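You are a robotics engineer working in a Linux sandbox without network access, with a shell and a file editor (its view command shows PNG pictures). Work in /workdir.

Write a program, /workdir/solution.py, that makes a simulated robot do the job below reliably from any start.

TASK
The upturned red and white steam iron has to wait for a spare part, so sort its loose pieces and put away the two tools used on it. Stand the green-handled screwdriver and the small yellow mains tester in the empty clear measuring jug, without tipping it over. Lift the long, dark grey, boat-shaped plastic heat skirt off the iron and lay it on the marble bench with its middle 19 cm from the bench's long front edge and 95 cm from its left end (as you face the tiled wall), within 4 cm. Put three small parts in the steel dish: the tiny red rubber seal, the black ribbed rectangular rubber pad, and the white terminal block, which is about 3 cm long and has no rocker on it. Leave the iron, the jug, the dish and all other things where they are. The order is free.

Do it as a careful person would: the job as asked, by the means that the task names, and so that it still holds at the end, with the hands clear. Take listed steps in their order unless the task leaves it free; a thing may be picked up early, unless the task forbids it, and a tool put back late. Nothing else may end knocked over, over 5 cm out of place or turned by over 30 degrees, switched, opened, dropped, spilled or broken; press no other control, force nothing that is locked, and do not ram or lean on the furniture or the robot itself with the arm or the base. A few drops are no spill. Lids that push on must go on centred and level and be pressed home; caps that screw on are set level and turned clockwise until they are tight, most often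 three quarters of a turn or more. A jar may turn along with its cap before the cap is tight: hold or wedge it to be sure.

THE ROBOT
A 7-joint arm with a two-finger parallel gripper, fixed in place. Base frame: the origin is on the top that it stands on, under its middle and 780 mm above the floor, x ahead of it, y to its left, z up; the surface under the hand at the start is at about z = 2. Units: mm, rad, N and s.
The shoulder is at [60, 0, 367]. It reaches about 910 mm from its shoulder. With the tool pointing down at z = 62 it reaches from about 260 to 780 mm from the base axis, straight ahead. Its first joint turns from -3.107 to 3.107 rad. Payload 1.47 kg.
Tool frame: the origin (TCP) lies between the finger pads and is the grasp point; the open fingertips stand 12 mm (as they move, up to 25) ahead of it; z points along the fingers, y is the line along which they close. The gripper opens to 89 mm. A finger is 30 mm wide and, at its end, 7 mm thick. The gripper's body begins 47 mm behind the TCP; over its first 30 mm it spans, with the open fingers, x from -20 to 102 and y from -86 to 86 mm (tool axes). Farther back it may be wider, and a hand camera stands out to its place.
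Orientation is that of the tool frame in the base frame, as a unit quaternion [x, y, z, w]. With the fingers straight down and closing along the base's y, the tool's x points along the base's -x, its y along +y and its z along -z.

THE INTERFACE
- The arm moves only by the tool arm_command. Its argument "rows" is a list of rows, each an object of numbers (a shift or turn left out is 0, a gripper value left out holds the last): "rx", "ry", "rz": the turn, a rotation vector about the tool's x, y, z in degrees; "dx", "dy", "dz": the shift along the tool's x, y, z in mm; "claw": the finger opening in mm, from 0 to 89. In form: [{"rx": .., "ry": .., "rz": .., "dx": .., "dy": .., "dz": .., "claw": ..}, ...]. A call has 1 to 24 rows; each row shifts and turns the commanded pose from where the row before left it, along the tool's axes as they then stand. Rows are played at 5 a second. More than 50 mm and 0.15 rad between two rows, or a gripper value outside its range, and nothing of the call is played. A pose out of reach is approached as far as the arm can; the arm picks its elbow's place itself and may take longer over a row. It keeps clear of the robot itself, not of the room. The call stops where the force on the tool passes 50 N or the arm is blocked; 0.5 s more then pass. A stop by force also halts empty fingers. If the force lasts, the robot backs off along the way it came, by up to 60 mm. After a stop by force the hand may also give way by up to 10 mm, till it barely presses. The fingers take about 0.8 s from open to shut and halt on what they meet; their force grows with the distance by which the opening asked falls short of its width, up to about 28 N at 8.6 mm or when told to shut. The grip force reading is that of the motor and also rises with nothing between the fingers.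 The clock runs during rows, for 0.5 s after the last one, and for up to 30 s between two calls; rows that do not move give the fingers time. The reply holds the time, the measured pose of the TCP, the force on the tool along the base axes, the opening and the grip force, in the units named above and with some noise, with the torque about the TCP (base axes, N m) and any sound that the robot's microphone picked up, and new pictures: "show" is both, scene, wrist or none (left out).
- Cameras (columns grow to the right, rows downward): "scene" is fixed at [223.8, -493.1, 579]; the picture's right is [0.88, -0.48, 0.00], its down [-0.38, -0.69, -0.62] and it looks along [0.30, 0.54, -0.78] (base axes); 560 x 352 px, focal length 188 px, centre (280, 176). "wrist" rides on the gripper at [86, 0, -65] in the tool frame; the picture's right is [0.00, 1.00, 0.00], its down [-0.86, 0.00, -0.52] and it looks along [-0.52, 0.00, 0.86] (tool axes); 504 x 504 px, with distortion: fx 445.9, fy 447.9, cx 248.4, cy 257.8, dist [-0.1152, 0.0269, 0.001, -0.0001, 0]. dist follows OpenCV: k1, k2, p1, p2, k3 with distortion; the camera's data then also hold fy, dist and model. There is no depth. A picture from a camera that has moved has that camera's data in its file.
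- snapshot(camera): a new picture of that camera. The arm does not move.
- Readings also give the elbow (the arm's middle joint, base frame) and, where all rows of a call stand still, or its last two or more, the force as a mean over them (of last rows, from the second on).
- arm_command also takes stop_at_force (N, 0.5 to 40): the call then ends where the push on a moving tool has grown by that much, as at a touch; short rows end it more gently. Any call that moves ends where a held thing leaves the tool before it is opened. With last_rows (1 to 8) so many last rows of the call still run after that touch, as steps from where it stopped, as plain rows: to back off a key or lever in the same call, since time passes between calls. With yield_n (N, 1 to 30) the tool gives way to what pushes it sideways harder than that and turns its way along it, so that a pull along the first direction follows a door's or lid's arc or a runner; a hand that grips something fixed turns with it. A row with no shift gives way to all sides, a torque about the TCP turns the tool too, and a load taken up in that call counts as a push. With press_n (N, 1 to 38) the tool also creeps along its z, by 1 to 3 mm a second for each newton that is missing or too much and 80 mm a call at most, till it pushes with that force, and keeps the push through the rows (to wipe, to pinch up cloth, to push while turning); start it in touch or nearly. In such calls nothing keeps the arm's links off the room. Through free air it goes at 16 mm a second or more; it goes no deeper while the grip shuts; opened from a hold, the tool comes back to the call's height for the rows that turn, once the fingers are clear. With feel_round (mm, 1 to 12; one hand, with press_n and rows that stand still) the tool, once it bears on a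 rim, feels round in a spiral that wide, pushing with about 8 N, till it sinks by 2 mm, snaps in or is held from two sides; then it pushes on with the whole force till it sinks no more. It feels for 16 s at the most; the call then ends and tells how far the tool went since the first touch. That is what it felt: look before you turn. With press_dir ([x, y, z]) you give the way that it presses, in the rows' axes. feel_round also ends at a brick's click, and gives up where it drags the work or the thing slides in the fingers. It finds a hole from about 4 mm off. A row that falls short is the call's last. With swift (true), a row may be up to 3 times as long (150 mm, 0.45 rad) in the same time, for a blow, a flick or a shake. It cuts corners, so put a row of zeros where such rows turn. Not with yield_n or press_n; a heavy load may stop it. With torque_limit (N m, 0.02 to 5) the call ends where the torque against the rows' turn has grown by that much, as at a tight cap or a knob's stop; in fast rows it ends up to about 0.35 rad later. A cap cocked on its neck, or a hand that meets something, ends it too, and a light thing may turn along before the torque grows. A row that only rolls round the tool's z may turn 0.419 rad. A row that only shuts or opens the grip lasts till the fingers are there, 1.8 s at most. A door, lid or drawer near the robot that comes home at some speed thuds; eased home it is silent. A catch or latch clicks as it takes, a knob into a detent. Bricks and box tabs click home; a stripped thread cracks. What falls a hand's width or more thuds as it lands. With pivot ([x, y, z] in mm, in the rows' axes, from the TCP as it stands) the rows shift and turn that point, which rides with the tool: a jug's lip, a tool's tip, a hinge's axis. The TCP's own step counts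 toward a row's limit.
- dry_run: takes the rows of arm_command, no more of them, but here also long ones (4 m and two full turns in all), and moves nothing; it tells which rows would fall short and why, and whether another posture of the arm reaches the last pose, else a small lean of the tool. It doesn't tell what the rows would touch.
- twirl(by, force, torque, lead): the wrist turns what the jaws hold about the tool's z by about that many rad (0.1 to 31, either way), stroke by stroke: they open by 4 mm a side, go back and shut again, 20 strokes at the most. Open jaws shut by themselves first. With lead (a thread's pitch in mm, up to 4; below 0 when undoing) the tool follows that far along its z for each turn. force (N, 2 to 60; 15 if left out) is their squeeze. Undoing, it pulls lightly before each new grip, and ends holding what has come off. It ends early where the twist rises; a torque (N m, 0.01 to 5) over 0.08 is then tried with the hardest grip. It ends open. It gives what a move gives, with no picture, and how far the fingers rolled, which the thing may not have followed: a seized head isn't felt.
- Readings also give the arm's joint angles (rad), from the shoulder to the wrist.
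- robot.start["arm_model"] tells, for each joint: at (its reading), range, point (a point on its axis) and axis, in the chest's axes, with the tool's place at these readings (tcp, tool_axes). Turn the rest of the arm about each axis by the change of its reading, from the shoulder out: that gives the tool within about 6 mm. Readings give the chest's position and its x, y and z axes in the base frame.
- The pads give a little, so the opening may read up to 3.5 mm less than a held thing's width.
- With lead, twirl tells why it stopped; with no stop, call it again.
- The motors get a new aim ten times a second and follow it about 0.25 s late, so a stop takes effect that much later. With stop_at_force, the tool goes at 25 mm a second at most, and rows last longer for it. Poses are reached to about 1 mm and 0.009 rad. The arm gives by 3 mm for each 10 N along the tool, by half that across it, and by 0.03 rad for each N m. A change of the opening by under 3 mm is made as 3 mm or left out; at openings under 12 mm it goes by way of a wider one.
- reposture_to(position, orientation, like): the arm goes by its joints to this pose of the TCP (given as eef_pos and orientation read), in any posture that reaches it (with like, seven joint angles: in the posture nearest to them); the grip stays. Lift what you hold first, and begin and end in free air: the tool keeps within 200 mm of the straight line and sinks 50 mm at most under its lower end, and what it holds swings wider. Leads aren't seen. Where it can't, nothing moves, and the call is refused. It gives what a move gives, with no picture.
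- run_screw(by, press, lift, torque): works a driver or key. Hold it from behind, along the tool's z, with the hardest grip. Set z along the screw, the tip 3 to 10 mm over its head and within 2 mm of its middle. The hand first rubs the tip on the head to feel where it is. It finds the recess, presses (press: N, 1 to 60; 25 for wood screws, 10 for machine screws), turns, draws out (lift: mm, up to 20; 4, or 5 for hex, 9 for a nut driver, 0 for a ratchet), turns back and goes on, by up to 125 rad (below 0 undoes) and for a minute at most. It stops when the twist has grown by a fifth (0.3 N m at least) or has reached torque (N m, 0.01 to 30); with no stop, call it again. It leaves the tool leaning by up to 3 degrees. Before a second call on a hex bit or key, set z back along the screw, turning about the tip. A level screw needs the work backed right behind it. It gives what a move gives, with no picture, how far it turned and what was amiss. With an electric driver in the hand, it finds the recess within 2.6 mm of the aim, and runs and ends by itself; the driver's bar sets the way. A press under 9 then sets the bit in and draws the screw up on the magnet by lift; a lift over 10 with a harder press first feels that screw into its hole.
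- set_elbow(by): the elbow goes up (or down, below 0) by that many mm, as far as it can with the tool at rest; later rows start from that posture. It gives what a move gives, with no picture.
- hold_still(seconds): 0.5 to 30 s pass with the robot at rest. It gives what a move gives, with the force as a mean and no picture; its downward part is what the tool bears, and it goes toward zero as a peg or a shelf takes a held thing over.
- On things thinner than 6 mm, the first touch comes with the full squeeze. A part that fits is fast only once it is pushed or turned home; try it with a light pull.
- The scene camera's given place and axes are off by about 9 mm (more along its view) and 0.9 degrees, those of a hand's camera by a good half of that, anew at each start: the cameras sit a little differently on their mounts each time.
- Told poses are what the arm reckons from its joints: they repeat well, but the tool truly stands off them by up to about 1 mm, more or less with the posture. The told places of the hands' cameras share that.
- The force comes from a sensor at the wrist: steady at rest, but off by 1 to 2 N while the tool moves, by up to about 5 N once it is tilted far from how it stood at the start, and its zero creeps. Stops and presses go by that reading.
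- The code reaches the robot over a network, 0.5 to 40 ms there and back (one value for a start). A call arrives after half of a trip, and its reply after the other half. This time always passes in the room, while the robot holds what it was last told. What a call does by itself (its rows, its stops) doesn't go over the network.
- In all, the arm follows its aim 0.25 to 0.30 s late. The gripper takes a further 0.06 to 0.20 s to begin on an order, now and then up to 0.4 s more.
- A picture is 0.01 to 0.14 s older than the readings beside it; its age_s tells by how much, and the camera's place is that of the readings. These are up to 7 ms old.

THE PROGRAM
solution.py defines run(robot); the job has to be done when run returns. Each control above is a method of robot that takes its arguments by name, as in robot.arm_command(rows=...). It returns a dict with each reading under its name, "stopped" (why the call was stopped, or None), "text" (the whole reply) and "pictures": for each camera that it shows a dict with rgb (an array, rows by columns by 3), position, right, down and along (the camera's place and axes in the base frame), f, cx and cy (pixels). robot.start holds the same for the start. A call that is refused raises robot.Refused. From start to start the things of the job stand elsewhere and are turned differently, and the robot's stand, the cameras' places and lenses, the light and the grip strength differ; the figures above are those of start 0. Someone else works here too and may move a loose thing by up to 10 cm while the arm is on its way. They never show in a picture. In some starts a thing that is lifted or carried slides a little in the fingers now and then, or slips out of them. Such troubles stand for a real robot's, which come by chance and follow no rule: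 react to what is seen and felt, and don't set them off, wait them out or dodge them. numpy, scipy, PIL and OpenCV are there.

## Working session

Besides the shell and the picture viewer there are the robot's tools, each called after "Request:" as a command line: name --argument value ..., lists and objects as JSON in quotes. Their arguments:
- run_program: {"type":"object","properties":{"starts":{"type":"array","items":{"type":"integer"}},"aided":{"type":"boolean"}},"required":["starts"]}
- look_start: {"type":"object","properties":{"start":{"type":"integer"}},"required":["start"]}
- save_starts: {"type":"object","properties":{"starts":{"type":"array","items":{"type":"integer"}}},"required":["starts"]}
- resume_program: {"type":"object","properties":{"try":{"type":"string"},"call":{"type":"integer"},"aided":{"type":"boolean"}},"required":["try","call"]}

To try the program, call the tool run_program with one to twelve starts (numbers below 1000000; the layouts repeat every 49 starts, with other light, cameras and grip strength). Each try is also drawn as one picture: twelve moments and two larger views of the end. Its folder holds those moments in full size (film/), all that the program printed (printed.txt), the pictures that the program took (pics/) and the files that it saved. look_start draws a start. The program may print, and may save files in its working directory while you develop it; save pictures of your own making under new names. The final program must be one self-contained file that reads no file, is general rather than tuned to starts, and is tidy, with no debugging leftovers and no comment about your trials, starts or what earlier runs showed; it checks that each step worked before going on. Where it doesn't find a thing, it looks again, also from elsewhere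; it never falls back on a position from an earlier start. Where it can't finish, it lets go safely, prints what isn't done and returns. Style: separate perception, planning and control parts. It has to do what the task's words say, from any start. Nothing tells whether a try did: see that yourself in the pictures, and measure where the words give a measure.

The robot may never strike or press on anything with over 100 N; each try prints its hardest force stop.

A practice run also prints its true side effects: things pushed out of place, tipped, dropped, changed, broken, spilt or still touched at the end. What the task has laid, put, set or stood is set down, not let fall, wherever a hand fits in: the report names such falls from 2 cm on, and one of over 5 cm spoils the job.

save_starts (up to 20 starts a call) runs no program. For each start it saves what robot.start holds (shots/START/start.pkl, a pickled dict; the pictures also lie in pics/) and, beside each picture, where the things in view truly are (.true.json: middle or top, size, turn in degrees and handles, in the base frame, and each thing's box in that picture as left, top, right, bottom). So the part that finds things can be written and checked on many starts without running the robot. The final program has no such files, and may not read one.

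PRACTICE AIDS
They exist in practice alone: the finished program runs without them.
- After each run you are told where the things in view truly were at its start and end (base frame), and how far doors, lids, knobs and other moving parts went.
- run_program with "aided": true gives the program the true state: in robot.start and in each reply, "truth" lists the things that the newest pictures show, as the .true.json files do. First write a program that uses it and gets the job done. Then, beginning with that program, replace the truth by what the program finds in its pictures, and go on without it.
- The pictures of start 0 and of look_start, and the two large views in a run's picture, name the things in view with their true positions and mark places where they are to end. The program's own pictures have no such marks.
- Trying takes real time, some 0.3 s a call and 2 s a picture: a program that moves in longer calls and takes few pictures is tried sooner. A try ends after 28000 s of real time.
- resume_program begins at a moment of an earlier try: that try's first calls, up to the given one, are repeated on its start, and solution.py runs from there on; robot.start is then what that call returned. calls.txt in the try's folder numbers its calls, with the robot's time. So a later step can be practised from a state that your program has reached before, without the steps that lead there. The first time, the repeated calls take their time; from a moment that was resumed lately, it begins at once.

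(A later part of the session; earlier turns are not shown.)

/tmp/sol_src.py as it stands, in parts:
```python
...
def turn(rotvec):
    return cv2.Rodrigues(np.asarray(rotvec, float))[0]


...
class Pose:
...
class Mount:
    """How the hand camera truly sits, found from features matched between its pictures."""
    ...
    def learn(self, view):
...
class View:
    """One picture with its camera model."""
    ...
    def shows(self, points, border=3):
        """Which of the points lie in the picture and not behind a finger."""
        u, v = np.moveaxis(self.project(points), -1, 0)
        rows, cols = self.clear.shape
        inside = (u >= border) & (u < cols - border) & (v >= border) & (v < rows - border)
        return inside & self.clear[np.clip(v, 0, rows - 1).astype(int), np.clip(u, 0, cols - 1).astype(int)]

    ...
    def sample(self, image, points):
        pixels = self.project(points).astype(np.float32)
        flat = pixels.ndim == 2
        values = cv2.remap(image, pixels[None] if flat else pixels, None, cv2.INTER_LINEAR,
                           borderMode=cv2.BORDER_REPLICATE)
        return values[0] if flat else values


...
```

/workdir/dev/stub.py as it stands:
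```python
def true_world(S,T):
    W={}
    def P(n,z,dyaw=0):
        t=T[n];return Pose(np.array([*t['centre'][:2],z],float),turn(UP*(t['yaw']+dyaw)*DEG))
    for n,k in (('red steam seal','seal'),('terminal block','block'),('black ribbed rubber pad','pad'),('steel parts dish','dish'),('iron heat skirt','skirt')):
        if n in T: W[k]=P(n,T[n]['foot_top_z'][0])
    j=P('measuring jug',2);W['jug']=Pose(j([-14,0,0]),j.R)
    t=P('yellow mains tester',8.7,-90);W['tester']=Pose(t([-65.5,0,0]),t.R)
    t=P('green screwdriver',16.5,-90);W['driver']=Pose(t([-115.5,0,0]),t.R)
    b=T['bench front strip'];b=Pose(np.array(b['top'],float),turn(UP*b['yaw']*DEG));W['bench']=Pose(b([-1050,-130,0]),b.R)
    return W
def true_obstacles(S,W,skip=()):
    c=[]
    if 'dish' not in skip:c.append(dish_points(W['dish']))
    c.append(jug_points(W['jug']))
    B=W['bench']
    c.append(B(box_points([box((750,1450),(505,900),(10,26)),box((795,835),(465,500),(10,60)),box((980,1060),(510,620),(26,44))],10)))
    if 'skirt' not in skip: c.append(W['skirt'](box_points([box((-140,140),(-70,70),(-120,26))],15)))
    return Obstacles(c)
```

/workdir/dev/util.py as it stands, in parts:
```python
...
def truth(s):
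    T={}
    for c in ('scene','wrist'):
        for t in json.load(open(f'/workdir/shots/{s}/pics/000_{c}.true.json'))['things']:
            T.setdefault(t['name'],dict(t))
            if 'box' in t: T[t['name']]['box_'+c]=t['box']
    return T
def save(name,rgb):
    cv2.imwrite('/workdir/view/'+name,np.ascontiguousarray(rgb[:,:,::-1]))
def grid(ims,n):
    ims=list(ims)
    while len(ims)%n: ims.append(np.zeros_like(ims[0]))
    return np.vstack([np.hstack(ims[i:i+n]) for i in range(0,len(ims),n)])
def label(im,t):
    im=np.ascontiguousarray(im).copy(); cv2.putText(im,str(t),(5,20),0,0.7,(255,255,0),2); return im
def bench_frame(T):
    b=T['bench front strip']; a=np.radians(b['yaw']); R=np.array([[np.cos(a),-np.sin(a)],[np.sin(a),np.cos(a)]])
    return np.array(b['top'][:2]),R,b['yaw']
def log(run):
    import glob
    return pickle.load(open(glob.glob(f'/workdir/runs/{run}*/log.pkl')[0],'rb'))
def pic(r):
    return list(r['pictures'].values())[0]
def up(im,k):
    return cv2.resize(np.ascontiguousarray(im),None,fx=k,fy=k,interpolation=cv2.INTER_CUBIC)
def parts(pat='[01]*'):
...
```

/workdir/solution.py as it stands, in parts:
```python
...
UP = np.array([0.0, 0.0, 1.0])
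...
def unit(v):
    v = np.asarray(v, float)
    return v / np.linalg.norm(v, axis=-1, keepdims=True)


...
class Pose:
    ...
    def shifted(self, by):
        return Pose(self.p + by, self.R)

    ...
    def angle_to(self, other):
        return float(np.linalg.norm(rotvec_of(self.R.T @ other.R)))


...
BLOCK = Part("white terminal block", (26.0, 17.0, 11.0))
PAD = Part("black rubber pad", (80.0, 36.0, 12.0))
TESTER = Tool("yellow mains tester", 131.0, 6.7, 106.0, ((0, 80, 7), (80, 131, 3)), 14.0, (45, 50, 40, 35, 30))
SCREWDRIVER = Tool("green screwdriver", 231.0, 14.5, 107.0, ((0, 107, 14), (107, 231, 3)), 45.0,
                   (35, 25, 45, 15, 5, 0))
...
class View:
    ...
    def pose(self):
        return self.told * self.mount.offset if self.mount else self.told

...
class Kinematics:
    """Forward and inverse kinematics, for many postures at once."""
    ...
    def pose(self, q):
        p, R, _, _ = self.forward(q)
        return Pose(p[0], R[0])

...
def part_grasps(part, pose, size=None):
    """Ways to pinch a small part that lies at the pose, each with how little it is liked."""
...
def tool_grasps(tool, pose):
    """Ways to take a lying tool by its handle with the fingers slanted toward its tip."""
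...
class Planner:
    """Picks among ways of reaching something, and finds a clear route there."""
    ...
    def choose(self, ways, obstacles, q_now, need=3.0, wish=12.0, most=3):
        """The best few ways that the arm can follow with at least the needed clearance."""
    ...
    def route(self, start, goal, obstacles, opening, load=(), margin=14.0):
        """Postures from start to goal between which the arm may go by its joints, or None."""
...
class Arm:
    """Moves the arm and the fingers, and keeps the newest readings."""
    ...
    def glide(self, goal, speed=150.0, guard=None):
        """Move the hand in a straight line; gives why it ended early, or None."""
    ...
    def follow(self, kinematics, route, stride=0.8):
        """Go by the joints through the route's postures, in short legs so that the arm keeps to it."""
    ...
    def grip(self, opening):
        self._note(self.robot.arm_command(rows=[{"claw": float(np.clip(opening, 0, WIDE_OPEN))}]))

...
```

Request:
run_program --starts '[0,1,2]' --aided true

```text
start 0: the program ran to its end; ended at 108 s after 91 calls; force stops 0; side effects: none; picture: runs/010_start0/film.png
truly, at the start (base frame, mm): green screwdriver middle [443.0, 70.0, 17.0], turned 90.0 degrees; measuring jug middle [893.0, -75.0, 75.0], turned 0.0 degrees; yellow mains tester middle [725.0, -71.0, 9.0], turned 0.0 degrees; iron heat skirt middle [584.0, 332.0, 161.0], turned 147.0 degrees; bench front strip top [700.0, -243.0, 0.0], turned 0.0 degrees; red steam seal middle [771.0, 62.0, 6.0], turned 160.0 degrees; steel parts dish middle [560.0, -20.0, 23.0], turned 0.0 degrees; black ribbed rubber pad middle [789.0, -223.0, 6.0], turned -11.0 degrees; terminal block middle [741.0, 99.0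, 8.0], turned 70.0 degrees; small screw middle [504.0, 194.0, 29.0], turned -150.0 degrees; bit case lid middle [450.0, 229.0, 39.0], turned to -0.0 degrees (shut 0.0, open 165.0); screwdriver bit case middle [442.0, 226.0, 30.0], turned 27.0 degrees; iron heel cover middle [593.0, 192.0, 34.0], turned -22.0 degrees
truly, at the end (base frame, mm): green screwdriver middle [443.0, 70.0, 17.0], turned 90.0 degrees; measuring jug middle [893.0, -75.0, 75.0], turned 0.0 degrees; yellow mains tester middle [737.0, -48.0, 9.0], turned -2.0 degrees; iron heat skirt middle [584.0, 332.0, 161.0], turned 147.0 degrees; bench front strip top [700.0, -243.0, 0.0], turned 0.0 degrees; steel parts dish middle [560.0, -20.0, 23.0], turned 0.0 degrees; black ribbed rubber pad middle [789.0, -223.0, 6.0], turned -11.0 degrees; terminal block middle [741.0, 99.0, 8.0], turned 70.0 degrees; iron soleplate middle [685.0, 163.0, 35.0], turned -123.0 degrees; iron heel cover middle [593.0, 192.0, 34.0], turned -22.0 degrees; black rag middle [975.0, 126.0, 19.0], its own corners [[810.0, 112.0, 5.0], [1125.0, 36.0, 5.0], [1124.0, 156.0, 5.0], [832.0, 229.0, 29.0]], 56% lying open; long red screwdriver middle [789.0, 233.0, 36.0], turned 3.0 degrees; steam iron housing middle [616.0, 351.0, 87.0], turned 156.0 degrees; braided iron cord middle [594.0, 347.0, 45.0]; bit case lid middle [450.0, 229.0, 39.0], turned to -0.0 degrees (shut 0.0, open 165.0); screwdriver bit case middle [442.0, 226.0, 30.0], turned 27.0 degrees
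truly, parts that move: bit case lid turns from 0 (shut) to 165 (open) degrees: -0 at the start, -0 to -0 on the way, -0 at the end; pliers handle turns from 0 (shut) to 32 (open) degrees: 0 at the start, 0 to 0 on the way, 0 at the end
25 13.2 -0.2 LOST 48 (9.0, 90, [2.0, 15.0])
25 12.8 0.3 ok 90 (98.0, 90, [92.0, 105.0])
25 13.2 0.6 ok 90 (98.0, 90, [91.0, 105.0])
25 13.2 -0.3 ok 89 (98.0, 90, [91.0, 104.0])
45 12.8 0.8 ok 90 (99.0, 90, [92.0, 105.0])
45 12.8 0.0 LOST 89 (9.0, 90, [-1.0, 18.0])
no plan 45
25 13.2 -0.2 ok 89 (98.0, 90, [88.0, 107.0])
25 12.8 0.2 ok 90 (98.0, 90, [89.0, 107.0])

start 1: the program ran to its end; ended at 117 s after 105 calls; force stops 0; side effects: none; picture: runs/010_start1/film.png
truly, at the start (base frame, mm): green screwdriver middle [363.0, 90.0, 17.0], turned 45.0 degrees; measuring jug middle [579.0, -331.0, 75.0], turned -45.0 degrees; yellow mains tester middle [463.0, -209.0, 9.0], turned -45.0 degrees; iron heat skirt middle [648.0, 175.0, 161.0], turned 102.0 degrees; bench front strip top [323.0, -313.0, 0.0], turned -45.0 degrees; red steam seal middle [542.0, -73.0, 6.0], turned -99.0 degrees; steel parts dish middle [375.0, -80.0, 23.0], turned 136.0 degrees; black ribbed rubber pad middle [358.0, -336.0, 6.0], turned 137.0 degrees; terminal block middle [604.0, -123.0, 8.0], turned 133.0 degrees; bit case lid middle [480.0, 197.0, 39.0], turned to -0.0 degrees (shut 0.0, open 165.0); skirt's neutral contact middle [647.0, 83.0, 153.0], slid to -0.0 (shut 0.0, open 2.0); screwdriver bit case middle [472.0, 201.0, 30.0], turned -18.0 degrees; small screw middle [494.0, 135.0, 29.0], turned 165.0 degrees; skirt's live contact middle [686.0, 92.0, 153.0], slid to -0.0 (shut 0.0, open 2.0); large fibre router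 back antenna middle [596.0, 356.0, 90.0], turned to 17.7 degrees (shut 18.0, open 95.0); black cord clamp middle [542.0, 165.0, 29.0], turned -4.0 degrees
truly, at the end (base frame, mm): green screwdriver middle [363.0, 90.0, 17.0], turned 45.0 degrees; measuring jug middle [579.0, -331.0, 75.0], turned -45.0 degrees; yellow mains tester middle [466.0, -212.0, 9.0], turned -44.0 degrees; iron heat skirt middle [648.0, 175.0, 161.0], turned 102.0 degrees; bench front strip top [323.0, -313.0, 0.0], turned -45.0 degrees; steel parts dish middle [375.0, -80.0, 23.0], turned 136.0 degrees; black ribbed rubber pad middle [358.0, -336.0, 6.0], turned 137.0 degrees; terminal block middle [604.0, -123.0, 8.0], turned 133.0 degrees; iron soleplate middle [599.0, -15.0, 35.0], turned -168.0 degrees; iron heel cover middle [555.0, 70.0, 34.0], turned -67.0 degrees; black rag middle [778.0, -246.0, 19.0], its own corners [[652.0, -140.0, 5.0], [821.0, -416.0, 5.0], [905.0, -331.0, 5.0], [750.0, -72.0, 29.0]], 56% lying open; pliers handle middle [839.0, -100.0, 32.0], turned to 0.0 degrees (shut 0.0, open 32.0); steam iron housing middle [684.0, 166.0, 87.0], turned 111.0 degrees; red pliers middle [858.0, -98.0, 33.0], turned 83.0 degrees; bit case lid middle [480.0, 197.0, 39.0], turned to -0.0 degrees (shut 0.0, open 165.0); screwdriver bit case middle [472.0, 201.0, 30.0], turned -18.0 degrees
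truly, parts that move: bit case lid turns from 0 (shut) to 165 (open) degrees: -0 at the start, -0 to -0 on the way, -0 at the end; skirt's neutral contact slides from 0 (shut) to 2 (open) mm: -0 at the start, -0 to -0 on the way, -0 at the end; skirt's live contact slides from 0 (shut) to 2 (open) mm: -0 at the start, -0 to -0 on the way, -0 at the end; large fibre router back antenna turns from 18 (shut) to 95 (open) degrees: 17.7 at the start, 17.7 to 17.7 on the way, 17.7 at the end; brass terminal screw turns from 0 (shut) to 1080 (open) degrees: 360 at the start, 360 to 360 on the way, 360 at the end; steel terminal screw turns from 0 (shut) to 1080 (open) degrees: 0 at the start, 0 to 0 on the way, 0 at the end; pliers handle turns from 0 (shut) to 32 (open) degrees: 0 at the start, 0 to 0 on the way, 0 at the end
25 12.9 -0.4 ok 90 (99.0, 90, [92.0, 105.0])
25 12.9 0.5 ok 90 (97.0, 92, [88.0, 106.0])
25 13.3 -0.1 ok 90 (99.0, 90, [92.0, 106.0])
25 13.3 0.1 ok 90 (98.0, 90, [92.0, 105.0])
45 12.9 0.4 ok 90 (99.0, 90, [92.0, 105.0])
45 12.9 0.4 ok 91 (99.0, 90, [93.0, 106.0])
45 12.9 0.3 ok 90 (98.0, 90, [91.0, 105.0])
25 12.9 0.0 ok 90 (95.0, 93, [85.0, 106.0])
25 12.9 -0.3 ok 89 (98.0, 90, [91.0, 104.0])

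start 2: the program ran to its end; ended at 119 s after 103 calls; force stops 0; side effects: none; picture: runs/010_start2/film.png
truly, at the start (base frame, mm): green screwdriver middle [393.0, 70.0, 17.0], turned 90.0 degrees; measuring jug middle [843.0, -75.0, 75.0], turned 0.0 degrees; yellow mains tester middle [675.0, -71.0, 9.0], turned 0.0 degrees; iron heat skirt middle [534.0, 332.0, 161.0], turned 147.0 degrees; bench front strip top [650.0, -243.0, 0.0], turned 0.0 degrees; red steam seal middle [705.0, 84.0, 6.0], turned -26.0 degrees; steel parts dish middle [469.0, -52.0, 23.0], turned 81.0 degrees; black ribbed rubber pad middle [569.0, -302.0, 6.0], turned -120.0 degrees; terminal block middle [613.0, 11.0, 8.0], turned 59.0 degrees; skirt's neutral contact middle [599.0, 266.0, 153.0], slid to -0.0 (shut 0.0, open 2.0); skirt's live contact middle [620.0, 300.0, 153.0], slid to -0.0 (shut 0.0, open 2.0); small screw middle [454.0, 194.0, 29.0], turned -150.0 degrees; iron heel cover middle [543.0, 192.0, 34.0], turned -22.0 degrees
truly, at the end (base frame, mm): green screwdriver middle [393.0, 70.0, 17.0], turned 90.0 degrees; measuring jug middle [843.0, -75.0, 75.0], turned 0.0 degrees; yellow mains tester middle [679.0, -63.0, 9.0], turned -2.0 degrees; iron heat skirt middle [534.0, 332.0, 161.0], turned 147.0 degrees; bench front strip top [650.0, -243.0, 0.0], turned 0.0 degrees; red steam seal middle [705.0, 84.0, 6.0], turned -26.0 degrees; steel parts dish middle [469.0, -52.0, 23.0], turned 81.0 degrees; black ribbed rubber pad middle [569.0, -302.0, 6.0], turned -120.0 degrees; terminal block middle [613.0, 11.0, 8.0], turned 59.0 degrees; iron soleplate middle [635.0, 163.0, 35.0], turned -123.0 degrees; iron heel cover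 middle [543.0, 192.0, 34.0], turned -22.0 degrees; black rag middle [925.0, 126.0, 19.0], its own corners [[760.0, 112.0, 5.0], [1075.0, 36.0, 5.0], [1074.0, 156.0, 5.0], [782.0, 229.0, 29.0]], 56% lying open; long red screwdriver middle [739.0, 233.0, 36.0], turned 3.0 degrees; pliers handle middle [864.0, 272.0, 32.0], turned to 0.0 degrees (shut 0.0, open 32.0); steam iron housing middle [566.0, 351.0, 87.0], turned 156.0 degrees; red pliers middle [876.0, 287.0, 33.0], turned 128.0 degrees
truly, parts that move: skirt's neutral contact slides from 0 (shut) to 2 (open) mm: -0 at the start, -0 to -0 on the way, -0 at the end; skirt's live contact slides from 0 (shut) to 2 (open) mm: -0 at the start, -0 to -0 on the way, -0 at the end; brass terminal screw turns from 0 (shut) to 1080 (open) degrees: 360 at the start, 360 to 360 on the way, 360 at the end; steel terminal screw turns from 0 (shut) to 1080 (open) degrees: 0 at the start, 0 to 0 on the way, 0 at the end; pliers handle turns from 0 (shut) to 32 (open) degrees: 0 at the start, 0 to 0 on the way, 0 at the end; bit case lid turns from 0 (shut) to 165 (open) degrees: -0 at the start, -0 to -0 on the way, -0 at the end
25 13.3 0.9 ok 89 (98.0, 90, [91.0, 104.0])
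25 13.3 -0.1 ok 91 (99.0, 90, [93.0, 106.0])
25 12.8 -0.4 ok 90 (98.0, 90, [92.0, 105.0])
25 13.3 -0.2 ok 90 (99.0, 90, [92.0, 106.0])
45 12.8 -0.3 ok 90 (99.0, 90, [92.0, 105.0])
45 12.8 -0.3 ok 90 (98.0, 90, [92.0, 105.0])
45 13.3 0.2 ok 90 (99.0, 90, [92.0, 105.0])
25 13.3 0.0 ok 90 (98.0, 90, [91.0, 104.0])
25 12.8 -0.5 LOST 69 (9.0, 90, [-1.0, 18.0])
```

```bash
cd /workdir/dev; cat > e5.py <<'EOF'
def run(robot):
    T={t['name']:t for t in robot.start['truth']};W=true_world(None,T)
    a=Arm(robot);k=Kinematics(robot.start);pl=Planner(k)
    def snap(n):
        r=robot.snapshot(camera='wrist')
        for t in r['truth']:
            if t['name']==n:
                T[t['name']]=t; return t['centre'][2],t['tilt']
    def go(w,ob,opening,load=()):
        r=pl.route(a.q,w.q,ob,opening,load);st=a.follow(k,r)
    ob=true_obstacles(None,W)
    for n,ways,extra,cnt in (('black ribbed rubber pad',lambda W:part_grasps(PAD,W['pad']),0,8),('terminal block',lambda W:part_grasps(BLOCK,W['block']),0,8),
        ('green screwdriver',lambda W:tool_grasps(SCREWDRIVER,W['driver']),0,8),('yellow mains tester',lambda W:tool_grasps(replace(TESTER,leans=(25,),grip_at=18),W['tester']),1.5,14)):
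      out=[]
      for i in range(cnt):
        W=true_world(None,T)
        gs=pl.choose(ways(W),ob,a.q,need=2,most=1)
        if not gs: print('no plan');continue
        g=gs[0]
        if np.linalg.norm(g.hover.p-a.pose.p)>60 or g.hover.angle_to(a.pose)>0.3: go(g,ob,a.opening)
        else: a.glide(g.hover)
        a.grip(g.opening)
        d=unit(g.pose.p-g.hover.p)
        st=a.glide(g.pose.shifted(-d*6)) or a.glide(g.pose.shifted(-UP*extra),12,6)
        a.grip(0);P=a.pose;w=a.opening
        st=a.glide(P.shifted(UP*90),60);out.append((w,'LOST' if st else '',round(a.pose.p[2]-P.p[2]),snap(n)))
        if not st: a.glide(P.shifted(UP*1),60)
        a.grip(g.opening);a.glide(g.hover);snap(n)
      print(n,' '.join(str(o).replace(' ','').replace('.0','').replace("'","") for o in out))
EOF
cat parts/[0-6]*.py stub.py e5.py > ../solution.py
```

```text
(no output)
```

Request:
run_program --starts '[0,2]' --aided true

```text
start 0: the program ran to its end; ended at 493 s after 427 calls; force stops 0; side effects: none; picture: runs/011_start0/film.png
truly, at the start (base frame, mm): green screwdriver middle [443.0, 70.0, 17.0], turned 90.0 degrees; measuring jug middle [893.0, -75.0, 75.0], turned 0.0 degrees; yellow mains tester middle [725.0, -71.0, 9.0], turned 0.0 degrees; iron heat skirt middle [584.0, 332.0, 161.0], turned 147.0 degrees; bench front strip top [700.0, -243.0, 0.0], turned 0.0 degrees; red steam seal middle [771.0, 62.0, 6.0], turned 160.0 degrees; steel parts dish middle [560.0, -20.0, 23.0], turned 0.0 degrees; black ribbed rubber pad middle [789.0, -223.0, 6.0], turned -11.0 degrees; terminal block middle [741.0, 99.0, 8.0], turned 70.0 degrees; small screw middle [504.0, 194.0, 29.0], turned -150.0 degrees; bit case lid middle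 [450.0, 229.0, 39.0], turned to -0.0 degrees (shut 0.0, open 165.0); screwdriver bit case middle [442.0, 226.0, 30.0], turned 27.0 degrees; iron heel cover middle [593.0, 192.0, 34.0], turned -22.0 degrees
truly, at the end (base frame, mm): green screwdriver middle [447.0, 71.0, 17.0], turned 90.0 degrees; measuring jug middle [893.0, -75.0, 75.0], turned 0.0 degrees; yellow mains tester middle [735.0, -71.0, 9.0], turned -3.0 degrees; iron heat skirt middle [584.0, 332.0, 161.0], turned 147.0 degrees; bench front strip top [700.0, -243.0, 0.0], turned 0.0 degrees; red steam seal middle [771.0, 62.0, 6.0], turned 160.0 degrees; steel parts dish middle [560.0, -20.0, 23.0], turned 0.0 degrees; black ribbed rubber pad middle [792.0, -230.0, 6.0], turned -11.0 degrees; terminal block middle [748.0, 99.0, 8.0], turned 69.0 degrees; iron soleplate middle [685.0, 163.0, 35.0], turned -123.0 degrees; iron heel cover middle [593.0, 192.0, 34.0], turned -22.0 degrees; black rag middle [975.0, 126.0, 19.0], its own corners [[810.0, 112.0, 5.0], [1125.0, 36.0, 5.0], [1124.0, 156.0, 5.0], [832.0, 229.0, 29.0]], 56% lying open; long red screwdriver middle [789.0, 233.0, 36.0], turned 3.0 degrees; steam iron housing middle [616.0, 351.0, 87.0], turned 156.0 degrees; bit case lid middle [450.0, 229.0, 39.0], turned to -0.0 degrees (shut 0.0, open 165.0); screwdriver bit case middle [442.0, 226.0, 30.0], turned 27.0 degrees
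truly, parts that move: bit case lid turns from 0 (shut) to 165 (open) degrees: -0 at the start, -0 to -0 on the way, -0 at the end; pliers handle turns from 0 (shut) to 32 (open) degrees: 0 at the start, 0 to 0 on the way, 0 at the end; large fibre router front antenna turns from 4 (shut) to 95 (open) degrees: 4.4 at the start, 4.4 to 4.4 on the way, 4.4 at the end; large fibre router back antenna turns from 18 (shut) to 95 (open) degrees: 17.7 at the start, 17.7 to 17.7 on the way, 17.7 at the end
black ribbed rubber pad (33.2,,89,(95,0)) (33.2,,90,(96,0)) (33.2,,90,(96,0)) (33.2,,88,(90,1)) (33.2,,90,(96,0)) (33.2,,89,(95,0)) (33.2,,89,(95,0)) (33.2,,89,(95,0))
terminal block (17.2,,90,(97,0)) (17.2,,90,(97,0)) (17.2,,90,(98,1)) (17.2,,90,(98,0)) (17.2,,90,(97,0)) (16.8,,88,(96,0)) (16.8,,89,(97,1)) (16.8,,90,(97,0))
green screwdriver (29.1,,90,(106,90)) (28.8,,90,(106,90)) (29.1,,89,(106,90)) (28.8,,90,(106,90)) (28.8,,90,(107,90)) (29.1,,90,(107,90)) (28.8,,90,(106,90)) (29.1,,90,(106,90))
yellow mains tester (12.8,,90,(99,90)) (13.2,,90,(99,90)) (12.8,,88,(97,90)) (13.2,,90,(98,90)) (13.2,,90,(98,90)) (12.8,,90,(98,90)) (13.2,,90,(98,90)) (12.8,,90,(98,90)) (13.2,,89,(97,90)) (12.8,,89,(98,90)) (12.8,,90,(98,90)) (13.2,,90,(99,90)) (13.2,,90,(98,90)) (12.8,,90,(98,90))

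start 2: the program ran to its end; ended at 509 s after 426 calls; force stops 0; side effects: none; picture: runs/011_start2/film.png
truly, at the start (base frame, mm): green screwdriver middle [393.0, 70.0, 17.0], turned 90.0 degrees; measuring jug middle [843.0, -75.0, 75.0], turned 0.0 degrees; yellow mains tester middle [675.0, -71.0, 9.0], turned 0.0 degrees; iron heat skirt middle [534.0, 332.0, 161.0], turned 147.0 degrees; bench front strip top [650.0, -243.0, 0.0], turned 0.0 degrees; red steam seal middle [705.0, 84.0, 6.0], turned -26.0 degrees; steel parts dish middle [469.0, -52.0, 23.0], turned 81.0 degrees; black ribbed rubber pad middle [569.0, -302.0, 6.0], turned -120.0 degrees; terminal block middle [613.0, 11.0, 8.0], turned 59.0 degrees; skirt's neutral contact middle [599.0, 266.0, 153.0], slid to -0.0 (shut 0.0, open 2.0); skirt's live contact middle [620.0, 300.0, 153.0], slid to -0.0 (shut 0.0, open 2.0); small screw middle [454.0, 194.0, 29.0], turned -150.0 degrees; iron heel cover middle [543.0, 192.0, 34.0], turned -22.0 degrees
truly, at the end (base frame, mm): green screwdriver middle [391.0, 65.0, 17.0], turned 89.0 degrees; measuring jug middle [843.0, -75.0, 75.0], turned 0.0 degrees; yellow mains tester middle [680.0, -67.0, 9.0], turned -3.0 degrees; iron heat skirt middle [534.0, 332.0, 161.0], turned 147.0 degrees; bench front strip top [650.0, -243.0, 0.0], turned 0.0 degrees; red steam seal middle [705.0, 84.0, 6.0], turned -26.0 degrees; steel parts dish middle [469.0, -52.0, 23.0], turned 81.0 degrees; black ribbed rubber pad middle [517.0, -302.0, 6.0], turned -118.0 degrees; terminal block middle [622.0, 8.0, 8.0], turned 59.0 degrees; iron soleplate middle [635.0, 163.0, 35.0], turned -123.0 degrees; iron heel cover middle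 [543.0, 192.0, 34.0], turned -22.0 degrees; black rag middle [925.0, 126.0, 19.0], its own corners [[760.0, 112.0, 5.0], [1075.0, 36.0, 5.0], [1074.0, 156.0, 5.0], [782.0, 229.0, 29.0]], 56% lying open; pliers handle middle [864.0, 272.0, 32.0], turned to 0.0 degrees (shut 0.0, open 32.0); steam iron housing middle [566.0, 351.0, 87.0], turned 156.0 degrees; red pliers middle [876.0, 287.0, 33.0], turned 128.0 degrees; bit case lid middle [400.0, 229.0, 39.0], turned to -0.0 degrees (shut 0.0, open 165.0)
truly, parts that move: skirt's neutral contact slides from 0 (shut) to 2 (open) mm: -0 at the start, -0 to -0 on the way, -0 at the end; skirt's live contact slides from 0 (shut) to 2 (open) mm: -0 at the start, -0 to -0 on the way, -0 at the end; bit case lid turns from 0 (shut) to 165 (open) degrees: -0 at the start, -0 to -0 on the way, -0 at the end; large fibre router front antenna turns from 4 (shut) to 95 (open) degrees: 4.4 at the start, 4.4 to 4.4 on the way, 4.4 at the end; large fibre router back antenna turns from 18 (shut) to 95 (open) degrees: 17.7 at the start, 17.7 to 17.7 on the way, 17.7 at the end; pliers handle turns from 0 (shut) to 32 (open) degrees: 0 at the start, 0 to 0 on the way, 0 at the end
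black ribbed rubber pad (0,,90,(6,0)) (33.6,,90,(96,0)) (33.1,,90,(96,0)) (33.1,,89,(96,0)) (33.1,,90,(96,0)) (33.1,,90,(96,0)) (33.1,,89,(96,0)) (33.1,,89,(95,0))
terminal block (17.1,,89,(97,0)) (16.8,,89,(97,0)) (17.1,,90,(97,0)) (16.8,,90,(98,1)) (16.8,,90,(97,0)) (16.8,,90,(97,0)) (16.8,,90,(97,0)) (17.1,,90,(97,0))
green screwdriver (29.3,,91,(108,90)) (29.3,LOST,66,(17,90)) (29.3,,90,(107,90)) (29.3,,90,(101,91)) (29.3,,89,(107,90)) (29.3,,90,(108,90)) (29.3,,90,(108,90)) (29.3,LOST,56,(17,90))
yellow mains tester (12.8,,90,(99,90)) (13.3,,90,(99,90)) (13.3,,90,(98,90)) (13.3,,90,(98,90)) (13.3,,90,(98,90)) (12.8,,89,(97,90)) (13.3,,90,(98,90)) (13.3,,90,(98,90)) (12.8,,90,(99,90)) (12.8,,90,(98,90)) (12.8,,90,(98,90)) (12.8,,90,(99,90)) (13.3,,90,(98,90)) (12.8,LOST,60,(9,90))
```

```bash
cd /workdir/dev; rm -f ../view/*; python3 -c "
from util import *
ims=[]
for s in (2,8,16,6):
    L=log(f'006_start{s}')
    ims+= [label(cv2.resize(pic(r)['rgb'],(270,270),interpolation=cv2.INTER_AREA),f'{s}.{i}') for i,r in enumerate(L[:7])]
    print(s,[np.round(pic(r)['position']).tolist() for r in L[5:7]],[np.round(pic(r)['along'],2).tolist() for r in L[5:7]], L[0].keys())
save('a.png',grid(ims,7))
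"
```

```text
2 [[-15.0, -424.0, 560.0], [-86.0, -406.0, 559.0]] [[-0.56, -0.32, -0.77], [-0.71, 0.0, -0.7]] dict_keys(['stopped', 'text', 'taken', 'truth', 'pictures'])
8 [[-14.0, -422.0, 559.0], [-86.0, -403.0, 559.0]] [[-0.55, -0.33, -0.77], [-0.71, -0.01, -0.71]] dict_keys(['stopped', 'text', 'taken', 'truth', 'pictures'])
16 [[-16.0, -423.0, 560.0], [-88.0, -402.0, 560.0]] [[-0.55, -0.32, -0.77], [-0.71, -0.0, -0.71]] dict_keys(['stopped', 'text', 'taken', 'truth', 'pictures'])
6 [[-14.0, -424.0, 560.0], [-86.0, -404.0, 560.0]] [[-0.55, -0.32, -0.77], [-0.7, -0.0, -0.71]] dict_keys(['stopped', 'text', 'taken', 'truth', 'pictures'])
```

View /workdir/view/a.png

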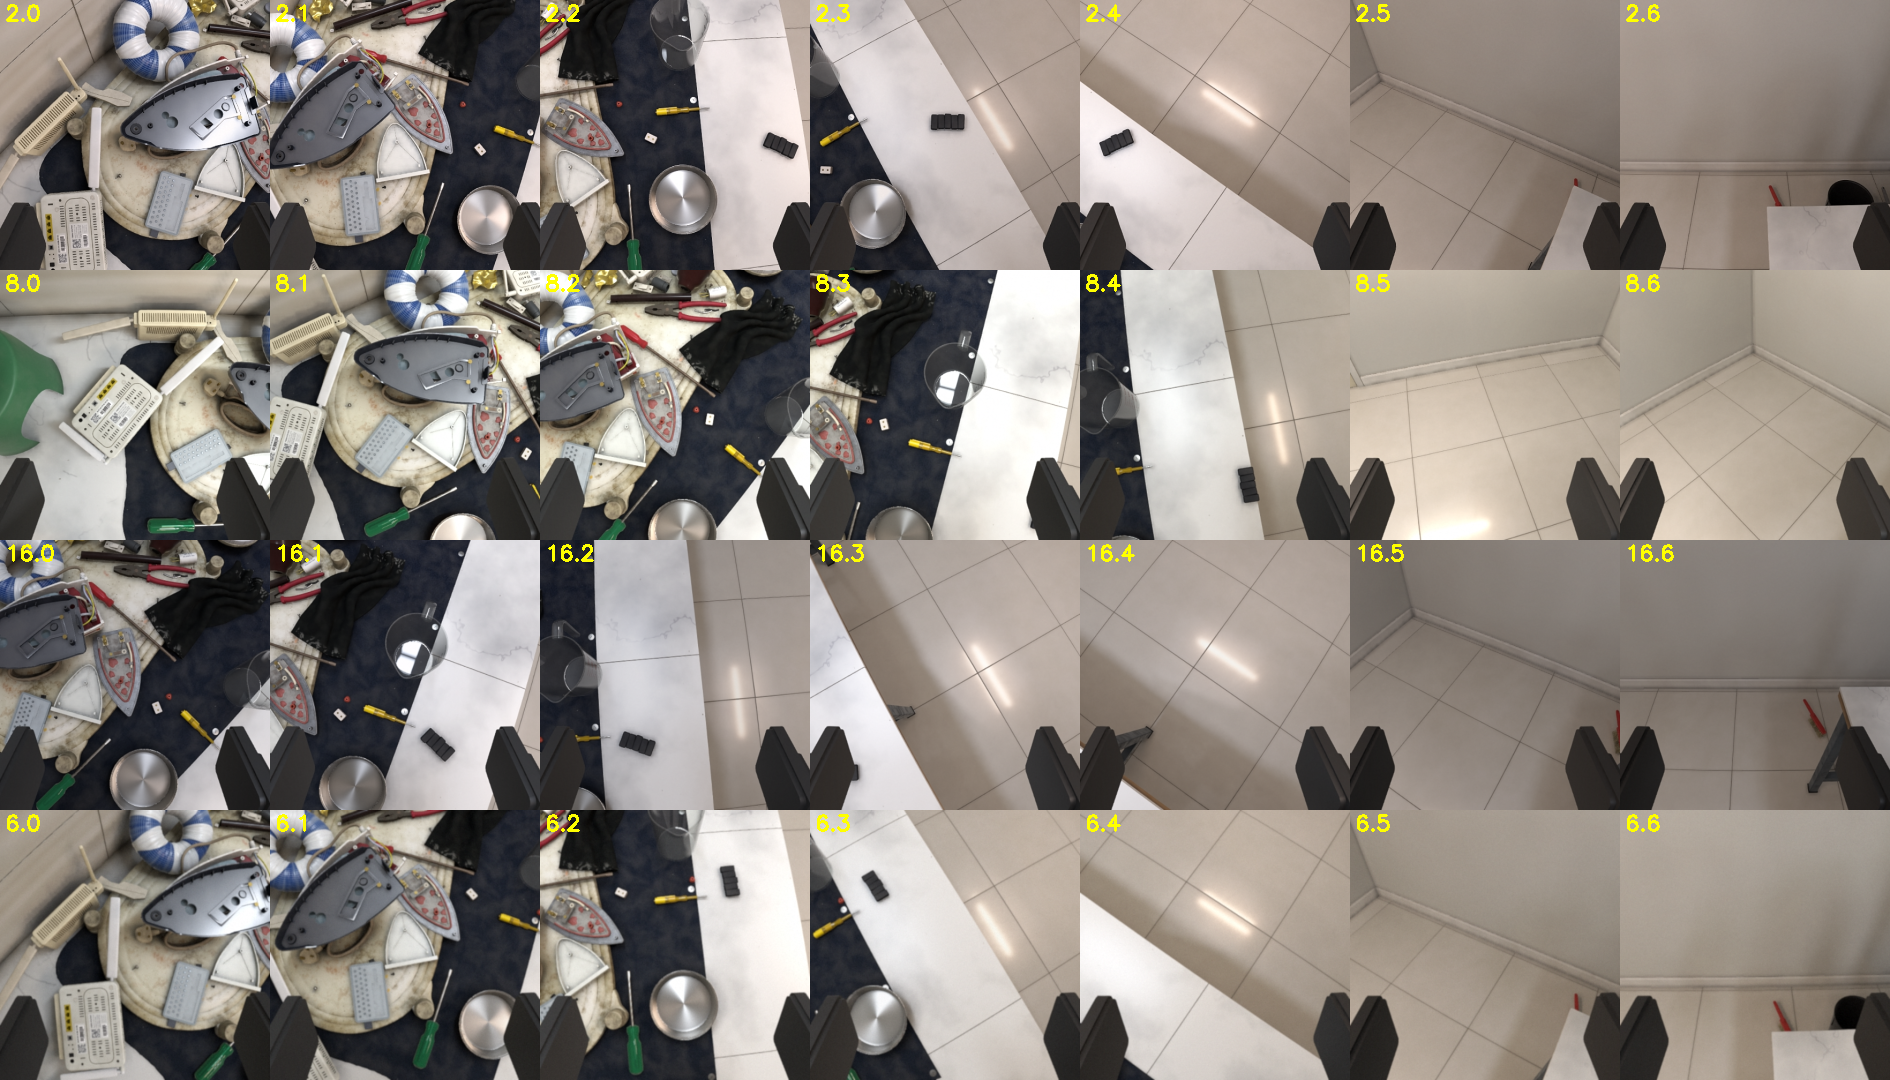

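```bash
cd /workdir/dev; cat > t6.py <<'EOF'
from util import *
import time
S=parts('[01]*')
from scipy import ndimage
ims=[]
for s in (2,8,6):
    L=log(f'006_start{s}');T=truth(s);W=true_world(None,T) if 0 else None
    o,R,yaw=bench_frame(T);B=S.Pose(np.array([*o,0.]),S.turn(S.UP*yaw*S.DEG))
    m=S.Mount();V=[S.View(pic(r),m) for r in L[:5]]
    for v in V:m.learn(v)
    t=time.time()
    xs=np.arange(-500,400,3.);ys=np.arange(800,50,-3.);X,Y=np.meshgrid(xs,ys)
    F=[]
    for v in V:
        g=np.log(cv2.GaussianBlur(v.rgb.astype(np.float32),(0,0),1.2)+12)
        F.append(g-cv2.GaussianBlur(g,(0,0),8))
    hs=np.arange(2,200,7.);C=[]
    for h in hs:
        P=B(np.stack([X,Y,np.full_like(X,h)],-1))
        I=[v.sample(f,P) for v,f in zip(V,F)];ok=[v.shows(P) for v in V]
        num=np.zeros(X.shape,np.float32);den=num.copy();cnt=num.copy()
        for i in range(len(V)-1):
            w=(ok[i]&ok[i+1]).astype(np.float32)
            num+=w*((I[i]-I[i+1])**2).sum(-1);den+=w*((I[i]**2+I[i+1]**2).sum(-1)+0.01);cnt+=w
        c=cv2.blur(num,(5,5))/(cv2.blur(den,(5,5))+1e-6);c[cv2.blur((cnt>0).astype(np.float32),(5,5))<0.99]=np.nan
        C.append(c)
    C=np.array(C);C0=np.where(np.isnan(C),1,C)
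    b=C0.argmin(0);best=C0.min(0)
    # lowest height nearly as good as the best
    low=(C0<best*1.3+0.03).argmax(0)
    H=hs[low]*(best<0.2)*(C0[0]>2*best+0.1)
    print(time.time()-t)
    col=cv2.applyColorMap((H*1.3).astype(np.uint8),cv2.COLORMAP_TURBO)[:,:,::-1].copy();col[H==0]=0
    P=B(np.stack([X,Y,np.full_like(X,2)],-1));im=np.zeros_like(col)
    for v in (V[0],V[3],V[2],V[1]):
        k=v.shows(P);im[k]=v.sample(v.rgb,P)[k]
    ims+=[up(im,2),up(col,2)]
save('a.png',grid(ims,2))
EOF
python3 t6.py
```

```text
1.8772737979888916
1.6215448379516602
1.562988042831421
```

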